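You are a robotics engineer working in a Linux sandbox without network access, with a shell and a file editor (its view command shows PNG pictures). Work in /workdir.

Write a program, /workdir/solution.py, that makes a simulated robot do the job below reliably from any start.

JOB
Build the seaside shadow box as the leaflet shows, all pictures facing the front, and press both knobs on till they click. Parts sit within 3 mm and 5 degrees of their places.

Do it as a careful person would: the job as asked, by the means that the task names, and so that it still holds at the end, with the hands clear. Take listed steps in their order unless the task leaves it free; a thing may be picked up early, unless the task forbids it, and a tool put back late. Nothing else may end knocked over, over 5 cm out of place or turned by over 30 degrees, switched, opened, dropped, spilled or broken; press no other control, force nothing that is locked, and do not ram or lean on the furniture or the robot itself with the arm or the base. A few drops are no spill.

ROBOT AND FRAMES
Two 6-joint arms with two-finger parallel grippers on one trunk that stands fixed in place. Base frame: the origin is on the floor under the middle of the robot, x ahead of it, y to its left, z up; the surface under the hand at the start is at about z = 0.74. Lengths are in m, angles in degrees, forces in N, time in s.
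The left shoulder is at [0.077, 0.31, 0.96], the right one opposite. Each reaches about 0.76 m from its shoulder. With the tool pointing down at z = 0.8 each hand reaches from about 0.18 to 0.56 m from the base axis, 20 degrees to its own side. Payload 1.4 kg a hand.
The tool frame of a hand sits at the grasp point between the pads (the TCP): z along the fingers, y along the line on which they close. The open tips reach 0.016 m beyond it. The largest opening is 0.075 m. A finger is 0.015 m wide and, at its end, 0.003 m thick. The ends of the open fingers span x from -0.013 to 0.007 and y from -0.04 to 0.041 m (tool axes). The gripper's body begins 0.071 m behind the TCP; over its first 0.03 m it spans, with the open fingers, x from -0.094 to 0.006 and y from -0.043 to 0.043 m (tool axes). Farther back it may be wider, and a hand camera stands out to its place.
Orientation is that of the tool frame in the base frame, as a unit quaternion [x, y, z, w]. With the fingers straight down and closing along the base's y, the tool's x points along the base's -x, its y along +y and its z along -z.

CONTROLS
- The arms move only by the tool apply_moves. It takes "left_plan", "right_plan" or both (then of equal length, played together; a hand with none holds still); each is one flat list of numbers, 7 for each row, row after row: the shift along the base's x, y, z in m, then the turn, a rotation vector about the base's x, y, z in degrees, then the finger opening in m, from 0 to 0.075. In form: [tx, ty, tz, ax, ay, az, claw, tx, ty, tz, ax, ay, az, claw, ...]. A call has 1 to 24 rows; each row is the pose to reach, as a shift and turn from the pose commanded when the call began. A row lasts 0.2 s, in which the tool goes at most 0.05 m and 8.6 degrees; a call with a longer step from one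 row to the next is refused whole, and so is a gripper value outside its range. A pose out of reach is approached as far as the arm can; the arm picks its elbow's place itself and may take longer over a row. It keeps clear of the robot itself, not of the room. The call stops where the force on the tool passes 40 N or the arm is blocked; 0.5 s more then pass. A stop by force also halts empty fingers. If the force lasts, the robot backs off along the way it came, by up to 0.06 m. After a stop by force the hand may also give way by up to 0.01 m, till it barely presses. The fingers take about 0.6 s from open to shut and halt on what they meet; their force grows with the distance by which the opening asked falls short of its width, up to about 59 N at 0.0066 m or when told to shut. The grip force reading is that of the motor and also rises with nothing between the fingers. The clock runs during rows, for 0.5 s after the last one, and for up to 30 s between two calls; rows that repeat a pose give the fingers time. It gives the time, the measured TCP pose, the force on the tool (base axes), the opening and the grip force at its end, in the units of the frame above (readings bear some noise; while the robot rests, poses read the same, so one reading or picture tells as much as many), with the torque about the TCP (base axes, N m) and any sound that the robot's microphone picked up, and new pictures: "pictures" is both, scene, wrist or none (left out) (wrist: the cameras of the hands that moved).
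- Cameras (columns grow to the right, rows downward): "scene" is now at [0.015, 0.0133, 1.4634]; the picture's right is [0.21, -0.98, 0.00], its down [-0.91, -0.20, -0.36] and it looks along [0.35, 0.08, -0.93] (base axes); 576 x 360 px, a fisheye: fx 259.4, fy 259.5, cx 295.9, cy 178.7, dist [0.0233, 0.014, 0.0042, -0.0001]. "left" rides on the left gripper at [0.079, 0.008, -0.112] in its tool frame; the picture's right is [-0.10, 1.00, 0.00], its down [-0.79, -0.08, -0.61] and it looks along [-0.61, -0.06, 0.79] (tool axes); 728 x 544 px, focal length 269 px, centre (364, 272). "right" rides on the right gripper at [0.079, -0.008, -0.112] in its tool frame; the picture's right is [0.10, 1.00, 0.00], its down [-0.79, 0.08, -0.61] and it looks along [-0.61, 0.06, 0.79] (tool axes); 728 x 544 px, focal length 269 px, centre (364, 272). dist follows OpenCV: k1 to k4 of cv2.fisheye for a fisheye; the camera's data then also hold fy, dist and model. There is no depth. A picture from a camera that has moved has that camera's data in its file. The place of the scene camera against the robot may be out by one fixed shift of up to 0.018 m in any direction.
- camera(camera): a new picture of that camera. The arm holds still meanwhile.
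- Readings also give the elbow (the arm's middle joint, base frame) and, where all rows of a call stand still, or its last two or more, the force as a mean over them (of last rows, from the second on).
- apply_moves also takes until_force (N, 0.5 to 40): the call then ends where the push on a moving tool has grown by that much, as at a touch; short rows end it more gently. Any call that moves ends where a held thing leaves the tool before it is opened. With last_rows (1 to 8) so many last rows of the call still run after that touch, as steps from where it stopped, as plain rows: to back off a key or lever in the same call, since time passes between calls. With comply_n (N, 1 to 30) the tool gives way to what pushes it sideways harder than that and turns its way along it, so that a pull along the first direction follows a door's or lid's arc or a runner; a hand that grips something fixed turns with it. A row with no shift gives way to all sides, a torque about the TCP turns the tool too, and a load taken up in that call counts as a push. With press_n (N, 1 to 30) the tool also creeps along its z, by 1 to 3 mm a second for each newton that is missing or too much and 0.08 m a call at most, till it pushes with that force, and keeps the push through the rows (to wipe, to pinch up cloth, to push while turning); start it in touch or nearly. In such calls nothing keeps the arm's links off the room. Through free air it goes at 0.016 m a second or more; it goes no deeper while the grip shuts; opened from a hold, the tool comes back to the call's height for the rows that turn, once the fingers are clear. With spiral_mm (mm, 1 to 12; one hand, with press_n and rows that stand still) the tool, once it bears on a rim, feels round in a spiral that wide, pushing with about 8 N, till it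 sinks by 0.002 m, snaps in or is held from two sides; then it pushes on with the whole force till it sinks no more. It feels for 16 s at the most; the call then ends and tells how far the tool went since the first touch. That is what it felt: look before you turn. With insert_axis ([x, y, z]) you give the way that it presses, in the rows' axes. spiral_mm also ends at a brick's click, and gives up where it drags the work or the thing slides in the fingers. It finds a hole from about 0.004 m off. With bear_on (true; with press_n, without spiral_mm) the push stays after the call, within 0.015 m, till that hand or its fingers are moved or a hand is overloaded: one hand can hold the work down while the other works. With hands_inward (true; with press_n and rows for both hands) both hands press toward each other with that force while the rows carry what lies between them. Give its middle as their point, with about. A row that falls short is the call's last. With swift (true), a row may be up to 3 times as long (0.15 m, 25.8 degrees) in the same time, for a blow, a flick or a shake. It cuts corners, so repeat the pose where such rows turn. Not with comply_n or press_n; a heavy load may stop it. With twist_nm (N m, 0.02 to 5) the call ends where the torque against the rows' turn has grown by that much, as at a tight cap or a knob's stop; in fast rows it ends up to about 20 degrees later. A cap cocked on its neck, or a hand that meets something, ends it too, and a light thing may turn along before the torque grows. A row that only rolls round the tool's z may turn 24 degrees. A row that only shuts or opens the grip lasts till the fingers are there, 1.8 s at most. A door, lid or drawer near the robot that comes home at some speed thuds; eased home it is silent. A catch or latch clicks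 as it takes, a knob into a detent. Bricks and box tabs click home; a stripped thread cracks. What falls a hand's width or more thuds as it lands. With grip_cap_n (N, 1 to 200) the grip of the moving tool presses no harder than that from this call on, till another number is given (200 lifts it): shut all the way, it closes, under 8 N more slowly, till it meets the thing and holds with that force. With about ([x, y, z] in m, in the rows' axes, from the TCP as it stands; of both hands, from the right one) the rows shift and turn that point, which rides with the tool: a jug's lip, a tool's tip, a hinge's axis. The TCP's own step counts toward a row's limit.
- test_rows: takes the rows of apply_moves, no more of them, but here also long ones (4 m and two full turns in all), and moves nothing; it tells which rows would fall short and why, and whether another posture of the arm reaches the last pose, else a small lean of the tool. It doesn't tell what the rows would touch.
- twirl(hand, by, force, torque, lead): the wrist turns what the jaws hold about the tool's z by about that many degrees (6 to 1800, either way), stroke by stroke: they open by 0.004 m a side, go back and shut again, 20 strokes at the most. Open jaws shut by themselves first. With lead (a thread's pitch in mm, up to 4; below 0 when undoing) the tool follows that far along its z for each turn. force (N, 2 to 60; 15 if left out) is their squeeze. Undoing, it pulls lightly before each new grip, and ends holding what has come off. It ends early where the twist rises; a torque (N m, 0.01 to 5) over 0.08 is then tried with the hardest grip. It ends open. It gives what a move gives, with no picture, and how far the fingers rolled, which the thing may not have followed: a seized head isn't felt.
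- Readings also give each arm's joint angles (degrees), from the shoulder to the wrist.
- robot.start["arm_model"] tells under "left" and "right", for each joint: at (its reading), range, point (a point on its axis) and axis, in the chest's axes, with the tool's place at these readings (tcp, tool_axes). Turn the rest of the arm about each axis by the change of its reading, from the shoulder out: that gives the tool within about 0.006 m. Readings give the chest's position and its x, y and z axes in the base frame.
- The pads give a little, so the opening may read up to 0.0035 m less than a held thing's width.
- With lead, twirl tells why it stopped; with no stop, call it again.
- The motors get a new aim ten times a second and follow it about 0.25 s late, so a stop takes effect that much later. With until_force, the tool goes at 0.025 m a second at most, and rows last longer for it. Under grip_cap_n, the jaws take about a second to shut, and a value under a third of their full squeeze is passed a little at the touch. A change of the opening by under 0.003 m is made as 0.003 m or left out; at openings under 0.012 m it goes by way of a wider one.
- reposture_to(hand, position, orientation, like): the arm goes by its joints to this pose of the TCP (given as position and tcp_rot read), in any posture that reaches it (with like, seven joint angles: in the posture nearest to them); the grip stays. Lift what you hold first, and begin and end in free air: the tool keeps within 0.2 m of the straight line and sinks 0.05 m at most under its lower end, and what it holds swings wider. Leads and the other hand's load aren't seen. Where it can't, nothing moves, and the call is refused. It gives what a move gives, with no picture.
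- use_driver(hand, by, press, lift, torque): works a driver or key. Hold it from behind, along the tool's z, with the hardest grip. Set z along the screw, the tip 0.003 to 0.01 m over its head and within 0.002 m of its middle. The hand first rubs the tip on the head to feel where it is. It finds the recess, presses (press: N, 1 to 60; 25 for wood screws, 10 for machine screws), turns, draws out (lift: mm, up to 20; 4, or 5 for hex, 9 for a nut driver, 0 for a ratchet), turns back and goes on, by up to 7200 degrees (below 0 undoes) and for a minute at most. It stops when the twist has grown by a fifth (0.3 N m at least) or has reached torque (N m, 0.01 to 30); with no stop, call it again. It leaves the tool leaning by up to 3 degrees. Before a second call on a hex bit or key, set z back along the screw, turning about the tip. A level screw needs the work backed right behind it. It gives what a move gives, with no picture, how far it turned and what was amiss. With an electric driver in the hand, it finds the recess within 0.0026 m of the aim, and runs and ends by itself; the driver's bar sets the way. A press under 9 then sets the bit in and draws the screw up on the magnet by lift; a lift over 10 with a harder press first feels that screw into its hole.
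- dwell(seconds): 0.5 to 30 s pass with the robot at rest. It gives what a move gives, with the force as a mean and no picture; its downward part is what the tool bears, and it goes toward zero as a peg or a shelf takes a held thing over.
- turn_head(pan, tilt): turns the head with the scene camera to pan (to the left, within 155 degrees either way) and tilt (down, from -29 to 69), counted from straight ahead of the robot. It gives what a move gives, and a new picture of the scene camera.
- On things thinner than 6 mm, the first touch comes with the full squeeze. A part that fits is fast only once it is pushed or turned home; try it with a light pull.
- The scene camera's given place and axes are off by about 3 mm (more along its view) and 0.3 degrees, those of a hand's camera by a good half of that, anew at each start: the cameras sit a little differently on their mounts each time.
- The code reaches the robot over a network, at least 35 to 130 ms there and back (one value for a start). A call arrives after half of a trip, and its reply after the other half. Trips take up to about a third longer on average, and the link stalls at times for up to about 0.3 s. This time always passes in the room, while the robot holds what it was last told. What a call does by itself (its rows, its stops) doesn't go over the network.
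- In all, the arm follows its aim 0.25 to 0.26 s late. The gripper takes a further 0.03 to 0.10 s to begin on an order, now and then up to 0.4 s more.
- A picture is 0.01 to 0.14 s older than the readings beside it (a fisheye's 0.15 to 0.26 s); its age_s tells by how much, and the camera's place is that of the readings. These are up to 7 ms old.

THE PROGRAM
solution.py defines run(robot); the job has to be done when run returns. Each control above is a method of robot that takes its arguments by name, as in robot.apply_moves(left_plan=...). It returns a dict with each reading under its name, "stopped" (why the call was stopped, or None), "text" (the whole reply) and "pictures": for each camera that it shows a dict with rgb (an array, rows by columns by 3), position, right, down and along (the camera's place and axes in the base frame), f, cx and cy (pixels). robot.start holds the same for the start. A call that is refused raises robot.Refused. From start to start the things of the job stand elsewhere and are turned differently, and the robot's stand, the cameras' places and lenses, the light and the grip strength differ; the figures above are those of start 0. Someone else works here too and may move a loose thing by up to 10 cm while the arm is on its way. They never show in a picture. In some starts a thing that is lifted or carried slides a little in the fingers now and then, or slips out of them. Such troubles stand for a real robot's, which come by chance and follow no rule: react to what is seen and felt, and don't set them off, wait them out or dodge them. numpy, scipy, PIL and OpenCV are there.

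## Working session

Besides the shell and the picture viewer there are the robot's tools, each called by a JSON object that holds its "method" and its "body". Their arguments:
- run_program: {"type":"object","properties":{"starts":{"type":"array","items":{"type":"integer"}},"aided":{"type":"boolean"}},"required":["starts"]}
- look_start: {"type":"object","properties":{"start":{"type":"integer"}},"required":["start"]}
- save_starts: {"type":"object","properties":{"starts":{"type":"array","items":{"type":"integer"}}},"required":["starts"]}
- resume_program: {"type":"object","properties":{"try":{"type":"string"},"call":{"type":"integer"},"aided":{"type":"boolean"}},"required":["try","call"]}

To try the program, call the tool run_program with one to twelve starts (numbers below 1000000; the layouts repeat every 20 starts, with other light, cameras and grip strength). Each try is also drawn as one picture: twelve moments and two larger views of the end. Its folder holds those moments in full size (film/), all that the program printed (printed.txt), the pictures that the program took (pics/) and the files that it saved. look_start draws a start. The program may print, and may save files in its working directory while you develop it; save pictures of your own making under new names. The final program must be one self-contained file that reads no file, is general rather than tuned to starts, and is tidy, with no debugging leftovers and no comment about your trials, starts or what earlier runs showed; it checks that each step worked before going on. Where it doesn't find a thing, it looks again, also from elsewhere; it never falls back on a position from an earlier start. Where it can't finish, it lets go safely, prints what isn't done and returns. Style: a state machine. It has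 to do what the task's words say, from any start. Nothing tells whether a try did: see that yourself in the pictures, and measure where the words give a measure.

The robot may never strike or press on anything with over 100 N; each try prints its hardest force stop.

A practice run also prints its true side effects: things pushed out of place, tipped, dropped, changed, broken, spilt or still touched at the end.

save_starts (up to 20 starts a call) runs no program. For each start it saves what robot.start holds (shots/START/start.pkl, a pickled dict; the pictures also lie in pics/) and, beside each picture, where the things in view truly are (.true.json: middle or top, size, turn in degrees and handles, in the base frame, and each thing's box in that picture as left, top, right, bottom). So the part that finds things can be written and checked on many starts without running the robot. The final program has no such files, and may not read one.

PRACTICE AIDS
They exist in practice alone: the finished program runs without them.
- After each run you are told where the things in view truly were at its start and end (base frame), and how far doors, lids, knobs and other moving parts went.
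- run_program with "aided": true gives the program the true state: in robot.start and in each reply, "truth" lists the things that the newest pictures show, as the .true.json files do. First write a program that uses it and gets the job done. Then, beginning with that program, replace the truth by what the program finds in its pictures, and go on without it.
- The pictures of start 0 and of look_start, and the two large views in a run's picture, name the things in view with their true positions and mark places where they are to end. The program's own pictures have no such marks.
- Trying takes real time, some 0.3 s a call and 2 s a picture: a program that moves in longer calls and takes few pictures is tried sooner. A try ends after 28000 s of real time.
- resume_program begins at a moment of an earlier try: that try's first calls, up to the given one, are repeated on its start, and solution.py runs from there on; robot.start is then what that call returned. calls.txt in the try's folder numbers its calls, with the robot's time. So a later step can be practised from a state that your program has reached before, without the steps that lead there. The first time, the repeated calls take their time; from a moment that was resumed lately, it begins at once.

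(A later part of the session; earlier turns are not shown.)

```bash
cd /workdir && ls && wc -l src/*.py && cat src/65_kit.py
```

```text
__pycache__
build.sh
dev
final_040.py
lib0.py
mont.py
old
pics
runs
shots
solution.py
src
src_018
src_020
src_021
src_024
src_026
src_027
src_033
src_035
src_039
src_040
src_042
src_044
src_045
src_046
start0
tab.py
tab.txt
v
     9 src/00_head.py
   109 src/10_geometry.py
    76 src/15_chain.py
   170 src/20_render.py
   204 src/30_track.py
   283 src/40_parts.py
   137 src/50_belief.py
   216 src/55_view.py
   276 src/60_arm.py
   268 src/65_kit.py
    97 src/67_hunt.py
   404 src/70_plan.py
    89 src/72_fitting.py
   331 src/75_crew.py
   469 src/80_job.py
  3138 total
# ---------------------------------------------------------------------------
# The things of the job, and the ways to hold them
# ---------------------------------------------------------------------------
PINCH = np.array([1.4 * MM, 0, FINGER_TIP])


def at(x, y, z=0.0, yaw=0.0):
    """A level pose, given in mm and degrees."""
    return shift(x * MM, y * MM, z * MM) @ turn("z", yaw)


def grips_at(place, offsets=(0,), leans=(0,), yaws=(0, 180)):
    """Tool poses that pinch across a place's y, each with how awkward it is. The fingertips reach down to the place."""
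    return [(place @ at(offset, 0, 5.2 * abs(np.sin(np.radians(lean))), yaw) @ turn("y", lean) @ DOWN @ shift(*-PINCH),
             0.09 * abs(lean) + 0.1 * abs(offset)) for offset in offsets for lean in leans for yaw in yaws]


class Hold:
    """A way to take up a fallen part.

    clasp is the part's width between the fingers if the hold is a makeshift, with which it cannot be built in.
    Fingers that overlap its faces by a bite may come at them askew; it then turns flush as it is lifted.
    """

    def __init__(self, grip, awkward, clasp=None, skew=0.0, bite=0.0):
        self.grip, self.awkward, self.clasp = grip, awkward + 6 * bool(clasp) + abs(skew) / 8, clasp
        self.onset = grip @ shift(z=FINGER_TIP - bite / 2) @ turn("x", skew) @ shift(z=bite / 2 - FINGER_TIP)
        self.droop = abs(np.tan(np.radians(skew)))
        self.slack = self.droop * bite


def edge_holds(spans):
    """Ways to hold a cutout across its edges, from either face."""
    return [Hold(grip, awkward + 6 / depth, width * MM)
            for (x, z, angle, width), face, depth in itertools.product(spans, (90, -90), (4, 1.5, 0.7))
            for grip, awkward in grips_at(at(x, 0, z) @ turn("y", angle) @ turn("x", face) @ at(0, 0, -depth),
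                                          leans=(0, 15, -15, 30, -30))]


def rim_holds(width, height):
    """Ways to hold a panel by its faces, anywhere along its rim. Near the middle of its top they are no makeshift."""
    holds, pad = [], finger_rings(np.arange(15.7, -40, -1))[:, :2].reshape(-1, 3) * MM
    for angle, along, across in ((0, width, height), (180, width, height), (90, height, width), (-90, height, width)):
        rim = at(0, 0, height / 2) @ turn("y", angle) @ at(0, 0, across / 2 - 11)
        for offset in np.linspace(-1, 1, 7) * (along / 2 - 12):
            clasp = None if angle == 0 and abs(offset) < 0.3 * width else 4 * MM
            for grip, awkward in grips_at(rim, (offset,), (0, 20, -20, 40, -40)):
                covered = np.abs(apply(grip, pad)[:, ::2] / MM - (0, height / 2)) < (width / 2, height / 2)
                bite = np.ptp(pad[covered.all(1), 2])
                holds += [Hold(grip, 2 + awkward / 3, clasp, skew, bite) for skew in (0, 12, -12, 22, -22, 32, -32)]
    return [hold for hold in holds if hold.slack < 10 * MM]


def bar_holds():
    """Ways to hold the top frame by one of its bars: across it from either face, or by its faces from outside."""
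    under, holds = at(0, 0, 7) @ turn("x", 180), []
    bars = [(at(x, 53, 0), 18) for x in (0, 35, -35, 55, -55)] + [(at(78, y, 0, -90), 20) for y in (26, -26)]
    places = [(at(x, 0, 25) @ turn("x", 180), 14) for x in (30, -30, 50, -50)]
    for (bar, width), yaw in itertools.product(bars, (0, 180)):
        rim = at(0, 5 - width / 2, LID_THICKNESS / 2) @ turn("x", -90)
        places += [(turn("z", yaw) @ bar @ place, clasp)
                   for place, clasp in ((at(0, 0, -1), width), (under, width), (rim, LID_THICKNESS))]
    for place, clasp in places:
        holds += [Hold(grip, awkward, clasp * MM) for grip, awkward in grips_at(place, leans=(0, 20, -20, 35, -35))]
    return holds


def roller_holds():
    """Ways to hold a knob that lies on its side or on its head: the nearer to its head the hand is, the better."""
    places = [at(0, 0, 8, yaw) @ turn("y", tip) @ at(0, 0, -4) for yaw in range(0, 360, 15) for tip in (90, 180)]
    return [Hold(grip, 8 * grip[2, 2] + 8, 18 * MM) for place in places
            for grip, _ in grips_at(place, leans=(-10, -20, -28, -36), yaws=(0,))
            + grips_at(place, leans=(10, 20, 28, 36), yaws=(180,))]


class Part(Thing):
    """A thing to be built in.

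    seat is its pose in the box, and turns are the yaws under which it looks the same. entry is how far
    above the seat it meets its socket, grooves or pins, depth how deep it stands in its holder, and short
    how far above the seat it may seem to stop when it is down.
    crowns are the grips, right at its top, for setting it upright once it stands in the box, and holds
    are further ways to take it up once it has fallen.
    """

    def __init__(self, name, mesh, side, grips, thickness, seat, entry, depth=0.0, turns=(0,), short=2.0):
        super().__init__(name, mesh, None, np.eye(4))
        self.side, self.seat, self.turns = side, seat, [turn("z", yaw) for yaw in turns]
        self.thickness, self.entry, self.depth, self.short = np.multiply((thickness, entry, depth, short), MM)
        self.height, self.sole = mesh.packed().corners[:, 2].max(), mesh.corners[mesh.corners[:, 2] < 0.1 * MM]
        self.middle = (mesh.corners.min(0) + mesh.corners.max(0)) / 2
        self.skin = np.pad(mesh.skin(), ((0, 0), (0, 1)))
        self.tolerance = sigmas((0.6, 0.5, 2.0), (1.0, 0.7, min(np.degrees(MM / np.ptp(self.skin[:, 0])), 2)))
        body, own = hand_probes(0), Obstacles([(mesh, np.eye(4))])
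        self.grips = [(grip, cost) for grip, cost in grips if own.clearance(grip, body[body[:, 3] > 0]) > 0.012]
        self.upright, self.board, self.holder, self.crowns, self.holds = depth > 0, None, None, [], []
        self.fallen, self.clasp = False, None

    def girth(self):
        """How far it keeps the fingers apart, as it is held now."""
        return self.clasp or self.thickness

    def lift(self, grip):
        """How far the hand has to rise from a grip to be clear of it, or to have drawn it out of its holder."""
        return max(self.height - apply(grip, PINCH)[2], self.depth) + 0.016

    def sway(self):
        """How far its top is off because it leans on what it stands in."""
        return self.height * np.radians(tilt(self.local))


IN_SLOT = sigmas((0.25, 0.2, 0.15), (1.0, 0.15, 0.3))
LOOSE = sigmas((10, 10, 6), (5, 5, 8))


class Kit:
    """Everything on the table. The parts are listed in the leaflet's order."""

    def __init__(self, belief):
        self.belief, self.parts = belief, []
        self.box, self.leaflet = self.add("box", box_mesh()), self.add("leaflet", leaflet_mesh())
        leans = (0, 15, -15, 30, -30, 45, -45)
        slots = [(holder, length, 9.5) for _, length, holder, _, _, _ in CUTOUTS.values()]
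        slots += [(holder, 100, HOLDER_DEPTH) for holder in SIDE_HOLDERS]
        long_slots = [(holder, 152, HOLDER_DEPTH) for holder in (SKY_HOLDER, PANE_HOLDER)]
        self.boards = {"left": self.add("cutout board", board_mesh(slots)),
                       "right": self.add("panel board", board_mesh(long_slots, RAILS))}

        for name, (mesh, _, holder, socket, height, offsets) in CUTOUTS.items():
            grips = grips_at(at(0, 0, height), offsets, leans[:5])
            cutout = Part(name, mesh, "left", grips, 4, at(*socket, FLOOR_TOP), SOCKET_DEPTH, 9.5)
            cutout.crowns = grips_at(at(0, 0, max(height, cutout.height / MM - 14)), offsets, leans[:5])
            cutout.holds = edge_holds(SPANS[name])
            self.stand(cutout, holder)
        self.cutouts = list(self.parts)
        grooves, grips = POST_TOP - FLOOR_TOP, grips_at(at(0, 0, 66), (0, 15, -15), leans, (0,))
        for name, x, holder in zip(("left side panel", "right side panel"), (-82.4, 82.4), SIDE_HOLDERS):
            seat = at(x, 0, FLOOR_TOP, 90)
            self.stand(Part(name, side_mesh(), "left", grips, 4, seat, grooves, HOLDER_DEPTH, (0, 180), 5), holder)
        self.striped = self.parts[-2:]
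        grips = grips_at(at(0, 0, 67), (0, 15, -15, 35, -35), leans)
        for name, mesh, y, holder in (("sky", sky_mesh(), 56.4, SKY_HOLDER), ("pane", pane_mesh(), -56.4, PANE_HOLDER)):
            self.stand(Part(name, mesh, "right", grips, 4, at(0, y, FLOOR_TOP), grooves, HOLDER_DEPTH, short=5), holder)
        self.pane = self.parts[-1]
        for panel in self.parts[-4:]:
            panel.holds = rim_holds(*np.ptp(panel.mesh.corners, axis=0)[::2] / MM)
        self.lid = Part("top frame", lid_mesh(), "right", grips_at(at(0, 0, 11), (0, 12, -12), leans[:5], (0,)), 14,
                        at(0, 0, POST_TOP), PIN_TOP - POST_TOP, turns=(0, 180))
        lid_top = POST_TOP + LID_THICKNESS
        grips = [(grip, awkward + height / 2) for height in (4, 8)
                 for grip, awkward in grips_at(at(0, 0, height), (0,), leans[:5], (0, 15))]
        self.knobs = [Part(name, knob_mesh(), "right", grips, 18, at(*pin, lid_top), PIN_TOP - lid_top,
                           turns=range(0, 360, 30), short=5.5) for name, pin in zip(("front knob", "back knob"), PINS)]
        self.parts += [belief.add(part, LOOSE) for part in (self.lid, *self.knobs)]
        for part in (self.lid, *self.knobs):
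            part.board, part.holds = self.boards["right"], bar_holds() if part is self.lid else roller_holds()
        self.unknown = [*self.boards.values(), self.box, self.leaflet, self.lid, *self.knobs]

        posts = [at(80 * x, 54 * y, POST_TOP - 16, yaw) for x, y in rectangle(-1, 1, -1, 1) for yaw in (0, 90)]
        rails = [at(x, y, BOARD_TOP + 3, 90) for x in RAILS for y in (-35, -85)]
        self.handles = {self.box: [(post, 16 * MM) for post in posts],
                        self.boards["left"]: [(at(*holder, BOARD_TOP + 3), 10.7 * MM) for holder, _, _ in slots],
                        self.boards["right"]: [(rail, 8 * MM) for rail in rails]}

    def add(self, name, mesh):
        return self.belief.add(Thing(name, mesh, None, np.eye(4)), LOOSE)

    def stand(self, part, holder):
        part.board, part.holder = self.boards[part.side], at(*holder, BOARD_TOP)
        part.parent, part.local = part.board, part.holder
        self.parts.append(self.belief.add(part, IN_SLOT))

    def with_riders(self, thing):
        return [thing] + [part for part in self.parts if part is not thing and part.rides_on(thing)]

    def things(self):
        """The things whose places are known."""
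        return [thing for thing in (self.box, *self.boards.values(), self.leaflet, *self.parts)
                if not any(thing.rides_on(other) for other in self.unknown)]

    def level(self, place):
        """The height of the surface, board or table, at a place."""
        for board in self.boards.values():
            if self.lies_on(board, place):
                return TABLE_Z + BOARD_TOP * MM
        return TABLE_Z

    def lies_on(self, board, place):
        known = board in self.boards.values() and board not in self.unknown
        return known and np.abs(apply(inverse(board.pose()), place)[:2]).max() < 0.14

    def nearest(self, place):
        """The box or board that is nearest to a place."""
        return min((self.box, *self.boards.values()),
                   key=lambda thing: (not self.lies_on(thing, place), np.linalg.norm(thing.pose()[:3, 3] - place)))

    def loose(self):
        """The parts that lie about by themselves."""
        return [part for part in self.parts if part.parent is None and part not in self.unknown]

    def fallen(self):
        return [part for part in self.parts if part.fallen]

    def seek(self, view, thing, middle, distance):
        """Searches a picture for a thing within a distance of a place. Tells whether it was found."""
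        things, upright = self.with_riders(thing), turn("z", -90)
        others = [other for other in self.things() if other not in things]
        if thing in self.knobs:
            spots = [spot for spot in view.red_spots(TABLE_Z + 0.018, 0.018)
                     if np.hypot(*(spot - middle)[:2]) < distance and not self.crowded(spot, others)]
            guesses, reach, sigma = [shift(*spot[:2], self.level(spot)) for spot in spots], 0.005, flat(4, 0.1)
        else:
            if thing is self.lid:
                yaws, z, sigma = range(0, 180, 12), TABLE_Z + 0.012, LOOSE
            else:
                yaws, z, sigma = range(0, 360, 12) if thing is self.box else range(-15, 16, 5), TABLE_Z, flat(10, 8)
                if thing is self.box and thing not in self.unknown:
                    yaws = heading(thing.pose()) + 90 + np.arange(-48, 49, 8)
            spots = np.arange(-int(distance / 0.18), int(distance / 0.18) + 1) * 0.2
            guesses = [shift(middle[0], middle[1] + y, z) @ turn("z", yaw) @ upright for yaw in yaws for y in spots]
            reach = min(distance, 0.17)
        found = view.search(things, guesses, reach, sigma, others).seen
        if found and thing in self.unknown:
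            self.unknown.remove(thing)
        return found

    def seek_unknown(self, view):
        """Searches a picture for the things whose places are unknown: first the boards, then the rest near them."""
        left, right = self.boards.values()
        for board, y in ((left, 0.25), (right, -0.33)):
            if board in self.unknown:
                self.seek(view, board, np.array([0.41, y, TABLE_Z]), 0.2)
        if left not in self.unknown and right not in self.unknown:
            middle, tray = (left.pose()[:3, 3] + right.pose()[:3, 3]) / 2, right.pose()[:3, 3]
            places = {self.box: (middle, 0.2), self.leaflet: (middle + (0.2, 0, 0), 0.17), self.lid: (tray, 0.2)}
            for thing, (place, distance) in {**places, **dict.fromkeys(self.knobs, (tray, 0.3))}.items():
                if thing in self.unknown and thing not in self.fallen():
                    self.seek(view, thing, place, distance)

    def lose(self, part):
        """A part has fallen, and may lie any way round."""
        self.belief.attach(part, None)
        part.fallen, part.clasp = True, None
        self.unknown += [part] * (part not in self.unknown)

    def regain(self, part, place):
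        """A fallen part has been found at a pose. It may have come down in its seat, in its holder, or on its base."""
        self.unknown.remove(part)
        self.belief.put(part, None, place, sigmas(1.5, 1.5))
        for base, local in [(self.box, part.seat)] + [(part.board, part.holder)] * part.upright:
            if any(within(place, base.pose() @ local @ turned, 4 * MM, 7) for turned in part.turns):
                self.belief.put(part, base, local, IN_SLOT)
                part.fallen = False
        level = self.level(place[:3, 3])
        if part in self.knobs and tilt(place) < 15 and place[2, 3] < level + 4 * MM:
            self.belief.put(part, None, shift(*apply(place, part.middle)[:2], level), flat(1.5, 0.1))

    def stands(self, part):
        """Whether the top frame or a knob rests the right way up on the table or on a board."""
        rest = part.pose()[2, 3] - self.level(part.pose()[:3, 3])
        return not part.upright and tilt(part.pose()) < 12 and rest < (0.02 if part is self.lid else 0.001)

    def crowded(self, spot, others):
        """Whether a red patch there belongs to another knob or to a cutout."""
        return any(np.hypot(*(spot - thing.pose()[:3, 3])[:2]) < (0.012 if thing in self.knobs else 0.05)
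                   for thing in others if thing in self.knobs + self.cutouts)
```

```bash
cd /workdir && cat src/67_hunt.py && cat src/00_head.py
```

```text
# ---------------------------------------------------------------------------
# Finding a part that has been dropped
# ---------------------------------------------------------------------------
class Hunt:
    """Fits a stand-in for the part to pictures from several places, as one picture tells little of its distance."""

    def __init__(self, kit, part):
        self.kit, self.part, self.dropped, self.belief = kit, part, part.pose(), Belief()
        self.place, self.views, self.leads = np.r_[apply(self.dropped, part.middle)[:2], TABLE_Z], [], []
        self.double = self.belief.add(Thing(part.name, part.mesh, None, self.dropped), LOOSE)

    def attitudes(self):
        """The turns with which the part may lie flat, and those with which it may lean on something."""
        def turned(yaws, axis, tips):
            return [turn("z", heading(self.dropped) + yaw) @ turn(axis, tip) for yaw in yaws for tip in tips]

        if self.part in self.kit.knobs:
            return turned(range(0, 360, 15), "x", (90,)) + turned((0,), "x", (0, 180)), []
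        if self.part is self.kit.lid:
            yaws = range(0, 180, 9)
            return turned(yaws, "x", (0, 180)), (turned(yaws, "x", (25, -25, 50, -50, 75, -75, 105, -105, 155, -155))
                                                 + turned(yaws, "y", (20, -20, 45, -45)))
        step = 0.9 / self.part.mesh.size()
        return (turned(np.arange(0, 360, step), "x", (90, -90)),
                turned(np.arange(-28, 29, step), "x", (0, 25, -25, 50, -50, 70, -70, 112, -112)))

    def stances(self, view):
        """Poses in which the part may have come to rest: near where it fell, or for a knob at each red patch."""
        kit, part, rings = self.kit, self.part, 1 if len(self.views) < 4 else 3
        lying, leaning = self.attitudes()
        if part in kit.knobs:
            places = [spot - (0, 0, 9 * MM) for z in (0, POST_TOP * MM)
                      for spot in view.red_spots(TABLE_Z + z + 0.012, 0.018) if not kit.crowded(spot, kit.things())]
        else:
            places = [self.place + (0.06 * x, 0.06 * y, 0) for x, y in np.mgrid[(slice(-rings, rings + 1),) * 2].T
                      .reshape(-1, 2)]
            places += [place + (0, 0, (POST_TOP - 8) * MM) for place in places if part is kit.lid]
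        for place in places:
            raised = place[2] > TABLE_Z + 0.05
            if not raised or gap(shift(*place[:2], TABLE_Z), kit.box.pose())[0] < 0.1:
                for T in lying + leaning * int(not raised and np.abs(place - self.place).max() < 0.1):
                    T = T @ shift(*-part.middle)
                    yield shift(*place[:2], max(kit.level(place), place[2]) - apply(T, part.mesh.corners)[:, 2].min()) @ T

    def scored(self, view, guess, distance, shrink):
        view.ground = SLATE if self.kit.level(apply(guess, self.part.middle)) > TABLE_Z else None
        return view.slid([self.double], guess, distance, shrink)

    def fitted(self, guess, views):
        """Fits the part to some pictures from a guess. Gives its merit, its pose, and in how many it shows clearly."""
        double, others = self.double, self.kit.things()
        for _ in range(2):
            self.belief.put(double, None, guess, sigmas(8, 12))
            matches = []
            for view in views:
                matches.append(view.study([double], others, None if matches else 3)[double])
                ray = pointing(self.part.middle, (inverse(double.pose()) @ view.camera.pose())[:3, 3])
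                self.belief.loosen(double, sigmas((0.7, 0.7, 8), (5, 5, 1)), ray)
                lowest = min(apply(double.pose(), double.mesh.corners), key=operator.itemgetter(2))
                if lowest[2] < TABLE_Z:
                    rising = adjoint(shift(*-lowest) @ double.pose()) @ self.belief.slopes(double)
                    self.belief.tell(rising[2:3], [TABLE_Z - lowest[2]], [MM])
            guess = double.pose()
        merits = [self.scored(view, guess, 0.002, 1)[0] * match.share * match.seen * np.sqrt(match.count)
                  for view, match in zip(views, matches)]
        shown = sum(match.clear and merit > 2.5 for match, merit in zip(matches, merits))
        return sum(merits) * (1 - self.part.upright * gap(guess, self.dropped)[1] / 600), guess, shown

    def take(self, shot):
        """Takes in one more view. Gives the part's pose once two pictures agree on it, else None."""
        part, screens, small = self.part, shot.screens(), self.part in self.kit.knobs
        view = View(self.belief, shot.picture, Thing("camera", None, None, shot.camera.pose()), lambda: screens)
        view.explained = [thing.item() for thing in self.kit.things()]
        self.belief.add(view.camera, sigmas(0.01, 0.001))
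        self.views.insert(0, view)
        guesses = self.stances(view)
        for distance, shrink in ((0.04, 2), (0.008, 1))[small:]:
            ranked = sorted((self.scored(view, guess, distance, shrink) for guess in guesses), key=by_first)
            guesses = [guess for _, guess in ranked[::-1][:60]]
        known = [part.board.pose() @ part.holder, self.kit.box.pose() @ part.seat]
        singles = sorted((self.fitted(guess, [view]) for guess in distinct(known + guesses, 12)), key=by_first)
        fresh = distinct([guess for _, guess, _ in singles[::-1]], 3)
        if small and singles[-1][2]:
            self.place = np.r_[apply(fresh[0], part.middle)[:2], TABLE_Z]
        if len(self.views) == 1:
            self.leads = [(guess, view) for guess in fresh]
            return None
        leads = self.leads[:3] + [(guess, view) for guess in fresh]
        found = [(*self.fitted(guess, [first] + [other for other in self.views if other is not first][:2]), first)
                 for guess, first in leads]
        found.sort(key=by_first, reverse=True)
        self.leads = [(guess, first) for _, guess, _, first in found]
        twin = found[0][1] @ shift(*part.middle) @ turn("y", 180) @ shift(*-part.middle)
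        _, place, shown = max(found[0][:3], self.fitted(twin, self.views[:3]), key=by_first)
        return place if shown > 1 else None


"""Builds the seaside shadow box with two soft arms, guided by the hand cameras."""
import contextlib
import itertools
import operator

import cv2
import numpy as np
from scipy.spatial.transform import Rotation
```

```bash
cd /workdir && cat src/70_plan.py
```

```text
# ---------------------------------------------------------------------------
# Planning: grips, where the box should stand, and how to drag it there
# ---------------------------------------------------------------------------
TABLE = Mesh().block((100, 1200), (-900, 900), (640, TABLE_Z / MM), TABLE_COLOUR), np.eye(4)
DECK_EDGE = 0.165  # the trunk's deck overhangs the table up to here
TRUNK = (Mesh().block((-100, DECK_EDGE / MM), (-480, 480), (795, 862), CHARCOAL)
         .block((-60, 50), (-50, 50), (860, 1500), CHARCOAL).block((0, 120), (240, 360), (860, 1020), CHARCOAL)
         .block((0, 120), (-360, -240), (860, 1020), CHARCOAL), np.eye(4))
NEIGHBOURS = Mesh().block((190, 500), (-140, 200), (0, 110), WHITE)
WIDE_GAP, PICK_GAP, RELEASE_GAP, BRUSH, RUN_UP = 24 * MM, 18 * MM, 8.5 * MM, 3 * MM, 45 * MM


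def strain(clearance, spare, least=2.0):
    """The cost of a pose with so much clearance and so many degrees to spare; infinite if they are too few."""
    feasible = (np.asarray(clearance) > 1.5 * MM) & (spare > least)
    return np.where(feasible, 0.012 / np.maximum(clearance, MM) + 20 / np.maximum(spare, 1), np.inf)


def level_poses(x, y, yaw):
    """Poses on the table for arrays of places and headings."""
    x, y, yaw = np.broadcast_arrays(x, y, yaw)
    poses = np.zeros(x.shape + (4, 4))
    poses[..., :3, :3] = spins(np.array([0, 0, 1.0]), np.radians(yaw))
    poses[..., 3] = np.stack([x, y, np.full(x.shape, TABLE_Z), np.ones(x.shape)], -1)
    return poses


def levelled(T):
    return level_poses(T[0, 3], T[1, 3], heading(T))


def with_load(part, held):
    """Probes of the hand and of a part that it holds at a pose."""
    return np.vstack([hand_probes(part.girth()), np.c_[apply(held, part.skin[:, :3]), part.skin[:, 3]]])


def way_in(part, tool, obstacles, held):
    """The clearance on the way down to a tool pose that seats a part, and the height at which that way starts."""
    probes, hand = with_load(part, held), hand_probes(part.thickness + RELEASE_GAP)
    height = part.entry + 0.014
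    while height < 0.14 and obstacles.clearance(shift(z=height) @ tool, probes) < 0.014:
        height += 0.007
    return min(obstacles.clearance(shift(z=z) @ tool, hand) for z in np.arange(0, height, 0.02)), height


def apart(first, second):
    """The least gap between two sets of balls."""
    return (np.linalg.norm(first[:, None, :3] - second[:, :3], axis=2) - first[:, 3:] - second[:, 3]).min()


def camera_ring():
    """Poses all round the origin from which a hand's camera sees it clear of the fingers, and how awkward each is."""
    inward = pose(matrix=np.array([[0, 0, -1], [-1, 0, 0], [0, 1, 0.0]]))
    places = [turn("z", azimuth) @ turn("y", -elevation) @ shift(x=distance) @ inward for azimuth in range(0, 360, 15)
              for elevation in (25, 35, 45, 55, 65, 77) for distance in (0.22, 0.27, 0.32, 0.39)]
    aims = list(itertools.product((0, 30, -30, 60, -60), (0, 27, -27)))
    turned = [turn("z", roll) @ turn("y", pan) @ turn("x", -13 if pan else -19) for roll, pan in aims]
    costs = np.tile(np.abs(aims) @ (1 / 150, 1 / 60), len(places))
    return (np.array(places)[:, None] @ turned).reshape(-1, 4, 4), costs


RING, RING_COSTS = camera_ring()
MID_AIR = np.array([shift(x, 0, z) @ turn("z", azimuth) @ turn("y", lean) @ turn("z", roll - azimuth) @ DOWN
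                    for x in (0.33, 0.4, 0.47) for z in (0.92, 0.98) for lean in (15, 35, 55, 75)
                    for azimuth in range(0, 360, 30) for roll in range(0, 360, 20)])


class Floor:
    """How far each place on the table is from the things that stand on it."""
    CELL, CORNER = 0.004, np.array([0.0, -0.9])

    def __init__(self, items, front):
        free = np.ones((450, 250), np.uint8)
        for mesh, T in items:
            corners = (apply(T, mesh.packed().corners)[:, :2] - self.CORNER) / self.CELL
            cv2.fillConvexPoly(free, cv2.convexHull(np.rint(corners).astype(np.int32)), 0)
        free[:, :int(front / self.CELL)] = 0
        inside = cv2.distanceTransform(1 - free, cv2.DIST_L2, 5)
        self.field = (cv2.distanceTransform(free, cv2.DIST_L2, 5) - inside) * self.CELL

    def clearance(self, thing, poses):
        """The gap round the thing's footprint at each pose."""
        ring = thing.mesh.footprint()[:, :2]
        outline = np.vstack([np.linspace(a, b, 10, endpoint=False) for a, b in zip(ring, np.roll(ring, 1, 0))])
        points = outline @ np.swapaxes(poses[..., :2, :2], -1, -2) + poses[..., None, :2, 3]
        cells = np.clip(np.rint((points - self.CORNER) / self.CELL).astype(int), 0, (249, 449))
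        return self.field[cells[..., 1], cells[..., 0]].min(-1)


class Planner:
    """Chooses poses that are within reach and clear of the room."""

    def __init__(self, kit, arms):
        self.kit, self.arms, self.seatings, self.homes = kit, arms, {}, {}

    def other(self, arm):
        return next(other for other in self.arms.values() if other is not arm)

    def obstacles(self, arm=None, without=()):
        """What a hand has to keep clear of; with an arm given, the other arm too."""
        items = [thing.item() for thing in self.kit.things() if thing not in without] + [TABLE, TRUNK]
        if self.homes:
            items.append((NEIGHBOURS, self.homes[self.kit.boards["right"]]))
        if arm:
            items += self.other(arm).items() + self.other(arm).links()
        return Obstacles(items)

    def front(self):
        """How near to the robot the box may come: the table's edge lies a little before the boards."""
        return max(0.18, np.mean([apply(home, (0, -0.14, 0))[0] for home in self.homes.values()]) - 0.055)

    def floor(self, mover):
        riders = self.kit.with_riders(mover)
        items = [thing.item() for thing in self.kit.things() if thing not in riders]
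        return Floor(items, self.front() if mover is self.kit.box else 0)

    def opening(self, part, tool, lift):
        """The opening that leaves the most room on both sides of the fingers, on their way up from a part."""
        obstacles = self.obstacles(without=[part])

        def tightness(extra):
            hand = hand_probes(part.thickness + extra)
            outside = min(obstacles.clearance(shift(z=z) @ tool, hand) for z in np.linspace(0, lift, 4))
            return 2 / extra + 1 / max(outside, 0.1 * MM)

        return part.thickness + min((RELEASE_GAP, 12 * MM, PICK_GAP, WIDE_GAP), key=tightness)

    def pick_options(self, part, least=2.0, move=np.eye(4), grips=None, side=None):
        """For each grip, the cost of taking the part (moved, if a move is given), the grip to use, and the lift."""
        arm, obstacles, options = self.arms[side or part.side], self.obstacles(without=[part]), []
        if part.parent is arm.tool:
            return [(0.0, inverse(part.local), 0.0)]
        shut, narrow, wide = (hand_probes(part.thickness + extra) for extra in (0, RELEASE_GAP, PICK_GAP))

        def cost_of(tools, spare):
            """Where there is little room the fingers open less, and beside a loose part they may brush a thing."""
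            inner = obstacles.clearance(tools[0], shut)
            room = min(inner, *(obstacles.clearance(tool, wide) for tool in tools))
            if room > 6 * MM:
                return strain(room, spare)
            room = min(inner, *(obstacles.clearance(tool, narrow) for tool in tools))
            return min(2 + strain(room, spare), 12 + strain(room + BRUSH * (part.parent is None), spare))

        usable = {option[0] for option in self.seating(part)} if grips is None else range(len(grips))
        for number, (grip, awkward) in enumerate(grips or part.grips):
            lift = part.lift(grip)
            best = np.inf, grip, lift
            for turned in part.turns * (number in usable):
                tools = [shift(z=z) @ part.pose() @ turned @ grip for z in (0, lift / 2, lift)]
                spare = arm.solve(move @ tools)[1].min()
                if spare > least:
                    best = min(best, (awkward + cost_of(tools, spare), turned @ grip, lift), key=by_first)
            options.append(best)
        return options

    def pick_costs(self, part, least=2.0, move=np.eye(4)):
        return np.array([cost for cost, _, _ in self.pick_options(part, least, move)])

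    def seating(self, part, as_held=True):
        """For each grip and turn of the part: its number, the tool's poses in the box (down and up), and the clearance.

        A part in the hand has just the one grip, which may brush what is round it.
        """
        held = as_held and part.parent is self.arms[part.side].tool
        if held or part not in self.seatings:
            earlier = self.kit.parts[:self.kit.parts.index(part)]
            obstacles = Obstacles([(self.kit.box.mesh, np.eye(4))] + [(other.mesh, other.seat) for other in earlier])
            grips, options = [inverse(part.local)] if held else [grip for grip, _ in part.grips], []
            for (number, grip), turned in itertools.product(enumerate(grips), part.turns):
                tool = part.seat @ turned @ grip
                clearance, height = way_in(part, tool, obstacles, inverse(grip))
                if clearance + BRUSH * held > 1.5 * MM:
                    options.append((number, np.array([tool, shift(z=height) @ tool]), clearance + BRUSH * held))
            if held:
                return options
            self.seatings[part] = options
        return self.seatings[part]

    def build_costs(self, part, picks, boxes, least):
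        """The cost of building the part in, for each grip (rows) and each pose of the box (columns).

        Every way of seating it is tried for the last pose, only the best ones for the rest.
        """
        costs = np.full((len(picks), len(boxes)), np.inf)
        options = sorted(self.seating(part), key=lambda option: picks[option[0]] + 0.012 / option[2])
        least = np.broadcast_to(least, len(boxes))
        for rank, (number, tools, clearance) in enumerate(options):
            if np.isfinite(picks[number]):
                some = slice(0 if rank < 48 else -1, None)
                spare = self.arms[part.side].solve(boxes[some, None] @ tools)[1].min(1)
                cost = picks[number] + strain(clearance, spare, least[some])
                costs[number, some] = np.minimum(costs[number, some], cost)
        return costs

    def seat_option(self, part, held, brush=0.0):
        """The cost, the seat in the box and the height to start from, for a part held at a pose in the hand."""
        arm, obstacles, best = self.arms[part.side], self.obstacles(without=[part]), (np.inf, part.seat, 0)
        for turned in part.turns:
            tool = self.kit.box.pose() @ part.seat @ turned @ inverse(held)
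            if arm.solve(tool)[1] > 1:
                clearance, height = way_in(part, tool, obstacles, held)
                cost = strain(clearance + brush, arm.solve([tool, shift(z=height) @ tool])[1].min(), 1)
                best = min(best, (cost, part.seat @ turned, height), key=by_first)
        return best

    def grip_for(self, part):
        """The best (grip, lift) with which the part can be both taken and built in as things stand, or None."""
        options = self.pick_options(part)
        costs = self.build_costs(part, [cost for cost, _, _ in options], self.kit.box.pose()[None], 3)[:, 0]
        for brush, number in itertools.product((0, BRUSH), np.argsort(costs)[:min(np.isfinite(costs).sum(), 16)]):
            _, grip, lift = options[number]
            if np.isfinite(self.seat_option(part, inverse(grip), brush)[0]):
                return grip, lift
        return None

    def salvage(self, plate):
        """How to take up a fallen plate: the arm, the Hold and the opening. Or None."""
        obstacles, found = self.obstacles(without=[plate]), []
        holds = [Hold(*plate.grips[number]) for number in {option[0] for option in self.seating(plate)}] + plate.holds()
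        tools = plate.pose() @ [hold.onset for hold in holds]
        lifted = np.array([shift(z=RUN_UP + hold.droop * plate.height) for hold in holds]) @ tools
        ways = np.stack([tools, tools @ shift(z=-RUN_UP / 2), tools @ shift(z=-RUN_UP), lifted], 1)
        for arm in self.arms.values():
            spare = arm.solve(ways)[1].min(1)
            for k in np.flatnonzero((spare > 3) & (tools[:, 2, 2] < 0)):
                hold, width = holds[k], holds[k].clasp or plate.thickness
                inner = obstacles.clearance(ways[k, 0], hand_probes(width))
                for play in (6 * MM, 9 * MM, 14 * MM, 20 * MM) * int(inner > -BRUSH):
                    opening = min(width + hold.slack + play, arm.WIDEST)
                    clearance = min(inner, *(obstacles.clearance(T, hand_probes(opening)) for T in ways[k, :3]))
                    cost = hold.awkward + strain(clearance + BRUSH, spare[k]) + 0.03 / (opening - width - hold.slack)
                    found.append((cost, arm, hold, opening))
        tried = []
        for cost, arm, hold, opening in sorted(found, key=by_first):
            if np.isfinite(cost) and len(tried) < 30 and (arm, hold) not in tried:
                tried.append((arm, hold))
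                if not hold.clasp or self.meeting(plate, arm, inverse(hold.grip), hold.clasp):
                    return arm, hold, opening
        return None

    def meeting(self, plate, giver, held, width):
        """Where a plate can be passed over in the air: the giver's tool pose and the taker's grip. Or None."""
        taker, grips, hand = self.other(giver), [], hand_probes(plate.thickness + WIDE_GAP)
        giving = Obstacles(hand_items(inverse(held), width) + hand_items(inverse(held), width + WIDE_GAP / 2))
        for number, tools, seating in self.seating(plate, False):
            grip, awkward = plate.grips[number]
            clearance = min(giving.clearance(grip @ shift(z=-back), hand) for back in (0, 0.03, 0.06))
            seated = strain(seating, taker.solve(self.kit.box.pose() @ tools)[1].min(), 3)
            if clearance > 5 * MM:
                grips.append((awkward + 0.04 / clearance + min(seated, 15), grip))
        middle = np.mean([home[1, 3] for home in self.homes.values()])
        plates = shift(y=middle / 2) @ MID_AIR @ held
        angles, spare = giver.solve(plates @ inverse(held))
        plates, angles, spare = plates[spare > 10], angles[spare > 10], spare[spare > 10]
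        obstacles, loaded = self.obstacles(without=[plate]), with_load(plate, held)
        for _, grip in sorted(grips, key=by_first)[:8]:
            ways = plates[:, None] @ [grip, grip @ shift(z=-2 * RUN_UP)]
            others, least = taker.solve(ways)
            least = np.minimum(least.min(1), spare)
            for k in np.argsort(-least)[:min((least > 10).sum(), 40)]:
                balls, tool = giver.balls(angles[k]), plates[k] @ inverse(held)
                gaps = [obstacles.clearance(tool, loaded), *(obstacles.clearance(T, hand) for T in ways[k])]
                near, far = (taker.balls(joints) for joints in others[k])
                bodies = apart(balls[balls[:, 3] > 0], near[near[:, 3] > 0])
                if min(gaps) > 0.03 and apart(balls, far) > 0.05 and bodies > 0.02:
                    return tool, grip
        return None

    def box_goal(self, parts, inertia=None):
        """A new pose of the box at which as many as can be of the next parts go in with ease, or None.

        With inertia the present pose competes too, by that much cheaper, and None is given if it wins.
        """
        box, here = self.kit.box, self.kit.box.pose()
        middle = np.mean([home[1, 3] for home in self.homes.values()])
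        x, y, yaw = (values.ravel() for values in np.meshgrid(
            self.front() + np.arange(0.07, 0.27, 0.01), middle + np.arange(-0.16, 0.17, 0.02), np.arange(0, 360, 7.5)))
        boxes = level_poses(x, y, yaw)
        room, behind = self.floor(box).clearance(box, boxes), Floor([self.kit.leaflet.item()], 0).clearance(box, boxes)
        effort = np.abs(wrap(yaw - heading(here))) / 60 + 8 * np.hypot(x - here[0, 3], y - here[1, 3])
        free = (room > 0.012) & (behind > 0.035) & (effort > 0.1)
        boxes, total = boxes[free], (effort + 0.06 / np.clip(room, MM, 0.05))[free]
        least = np.full(len(boxes), 4.5)
        if inertia is not None:
            boxes, total, least = np.vstack([boxes, [here]]), np.r_[total, -inertia], np.r_[least, 3]
        for part in parts:
            picks = self.pick_costs(part)
            if np.isinf(picks.min()):
                picks = [3 * awkward for _, awkward in part.grips]
            costs = self.build_costs(part, picks, boxes, least).min(0)
            served = np.isfinite(costs)
            if not served.any():
                if part is parts[0]:
                    return None
                break
            boxes, total, least = boxes[served], (total + 0.4 * costs)[served], least[served]
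        goal = boxes[total.argmin()]
        return None if np.array_equal(goal, here) else goal

    def board_goal(self, board, parts):
        """The nearest pose of a board at which its next part, and if can be the rest, are in easy reach; or None."""
        parts = [part for part in parts if part is parts[0] or part.parent is board]
        room = 0.1 + apply(inverse(self.homes[board]), board.pose()[:3, 3])[1]
        if self.kit.lies_on(board, parts[0].pose()[:3, 3]):
            for wanted, least, pull in itertools.product((parts, parts[:1]), (11, 7), np.arange(0.02, room, 0.01)):
                goal = board.pose() @ shift(y=-pull)
                move = goal @ inverse(board.pose())
                if all(np.isfinite(self.pick_costs(part, least, move).min()) for part in wanted):
                    return goal
        return None

    def track(self, thing, goal):
        """Level poses along which the thing slides to a goal with room around it."""
        start, floor = thing.pose(), self.floor(thing)
        a, b, arc = start[:2, 3], goal[:2, 3], wrap(heading(goal) - heading(start))
        offsets = np.stack(np.meshgrid(*[np.arange(-0.12, 0.121, 0.02)] * 2), -1).reshape(-1, 2)
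        vias, shares, best = (a + b) / 2 + offsets, np.linspace(0, 3, 37), (np.inf, None)
        ends = floor.clearance(thing, np.array([start, goal]))
        needed = np.minimum(0.025, np.minimum(ends[0] + 0.015 * shares, ends[1] + 0.015 * shares[::-1]) - 0.004)
        pull = np.interp(shares, range(4), (0, 1, 1, 0))[:, None]
        places = np.where(shares[:, None] < 1.5, a, b) * (1 - pull) + vias[:, None] * pull
        for first, second in ((0.5, 0.5), (0.25, 0.75), (0, 1), (0, 0.5), (0.5, 1), (0, 0), (1, 1)):
            yaws = heading(start) + arc * np.interp(shares, range(4), (0, first, second, 1))
            poses = level_poses(places[..., 0], places[..., 1], yaws)
            costs = (np.linalg.norm(vias - a, axis=1) + np.linalg.norm(vias - b, axis=1) + 0.1 * np.hypot(*offsets.T)
                     + 20 * np.maximum(needed - floor.clearance(thing, poses), 0).max(1))
            best = min(best, (costs.min(), poses[costs.argmin()]), key=by_first)
        return best[1]

    def haul(self, thing, track):
        """How to drag a thing along as much of a track as can be: arm, grip, thickness, and number of poses."""
        free = [arm for arm in self.arms.values() if arm.opening > 0]
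        riders = self.kit.with_riders(thing)
        holds = [(place, thickness, None, 0) for place, thickness in self.kit.handles[thing]]
        holds += [(part.local @ at(x, 0, 70), part.thickness, part, 4) for part in riders[1:]
                  if part.depth == HOLDER_DEPTH * MM for x in (0, 22, -22)]
        if self.kit.lid in riders and thing is self.kit.box:
            holds.append((self.kit.lid.local @ at(0, 0, 15), self.kit.lid.thickness, self.kit.lid, 8))
        room, best = self.obstacles(without=riders), (np.inf, None)
        for place, thickness, rider, extra in holds:
            own = Obstacles([other.item() for other in riders if other is not rider])
            hand = hand_probes(thickness + PICK_GAP)
            for (grip, awkward), arm in itertools.product(grips_at(place, leans=(0, 20, -20)), free):
                angles, spare = arm.solve(track @ grip)
                spare = np.minimum.accumulate(np.minimum(spare, arm.solve(shift(z=0.035) @ track @ grip)[1]))
                smooth = np.cumprod(np.abs(np.diff(angles, axis=0, prepend=angles[:1])).max(1) < 60) > 0
                count = int(((spare > 3) & smooth).sum())
                if count > 3 and 2 * (len(track) - count) < best[0]:
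                    clearance = min([own.clearance(shift(z=z) @ thing.pose() @ grip, hand) for z in (0, 0.02)]
                                    + [room.clearance(T @ grip, hand) - 0.004 for T in track[:count:4]])
                    cost = 2 * (len(track) - count) + extra + awkward + strain(clearance, spare[count - 1])
                    best = min(best, (cost, (arm, grip, thickness, count)), key=by_first)
        return best[1]

    def viewpoints(self, arm, point, costs, company):
        """Tool poses, the best first, from which a hand's camera sees a point and its arm keeps off some balls.

        costs tells how much each place of the camera's ring is disliked.
        """
        tools = shift(*point) @ RING @ inverse(arm.camera.local)
        angles, spare = arm.solve(tools)
        costs = np.where(spare > 6, costs + RING_COSTS + 4 / np.maximum(spare, 6), np.inf)
        sights = point + np.linspace(0.2, 0.9, 8)[:, None, None] * RING[:, :3, 3]
        hidden = Obstacles([TRUNK]).distances(sights.reshape(-1, 3)).min(0).reshape(len(sights), -1).min(0) < 0.025
        costs, obstacles, hand, used = costs + 3 * hidden, self.obstacles(), hand_probes(arm.opening), set()
        for k in np.argsort(costs)[:np.isfinite(costs).sum()]:
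            place = tuple(RING[k, :3, 3].round(3))
            if place not in used and obstacles.clearance(tools[k], hand) > 0.035:
                if apart(arm.balls(angles[k]), company) > 0.06:
                    used.add(place)
                    yield tools[k]

    def overlooks(self, arm, place, distance=0.32, steepness=0.9, dislikes=0):
        """Tool poses for a look down on a place, from about a distance and a sine of elevation."""
        distances, other = np.linalg.norm(RING[:, :3, 3], axis=1), self.other(arm)
        costs = dislikes + np.abs(distances - distance) / 0.05 + np.abs(RING[:, 2, 3] / distances - steepness) / 0.1
        return self.viewpoints(arm, np.add(place, (0, 0, 0.03)), costs, other.balls(other.joints.angles))

    def lookouts(self, arm, holder, part, seated):
        """Tool poses, the best first, from which a free hand's camera sees the face of a plate in the other hand.

        It is to be seen where it is, and also with the holder's tool at the pose that seats it.
        """
        tools = holder.pose(), seated
        company = np.vstack([holder.balls(angles) for angles in holder.solve(tools)[0]])
        scenery = [thing.item() for thing in self.kit.things() if thing is not part] + holder.links() + [TRUNK]
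        point = np.mean([apply(tool @ part.local, (0, 0, part.height / 2)) for tool in tools], 0)
        places = RING[:, :3, 3]
        facing = -places @ part.pose()[:3, 1] / (places ** 2).sum(1)
        costs = -2 * np.maximum(facing, -0.8 * facing) - 4 * np.minimum(arm.outward * places[:, 1], 0.05)

        def merit(tool):
            camera, areas = tool @ arm.camera.local, []
            for held in tools:
                items = [(part.mesh, held @ part.local), *hand_items(held, holder.width), *hand_items(tool, arm.width)]
                areas.append((render(items + scenery, camera, arm.lens.scaled(0.4), 1)[1] == 0).sum())
            return np.sqrt(areas).sum() * (1 if (camera[:3, 3] - point) @ part.pose()[:3, 1] < 0 else 0.85)

        found = [(merit(tool), tool) for tool in itertools.islice(self.viewpoints(arm, point, costs, company), 8)]
        if apart(arm.balls(arm.joints.angles), company) > 0.05:
            found.append((1.18 * merit(arm.pose()), arm.pose()))
        return [tool for merit, tool in sorted(found, key=lambda pair: -pair[0]) if merit > 0]
```

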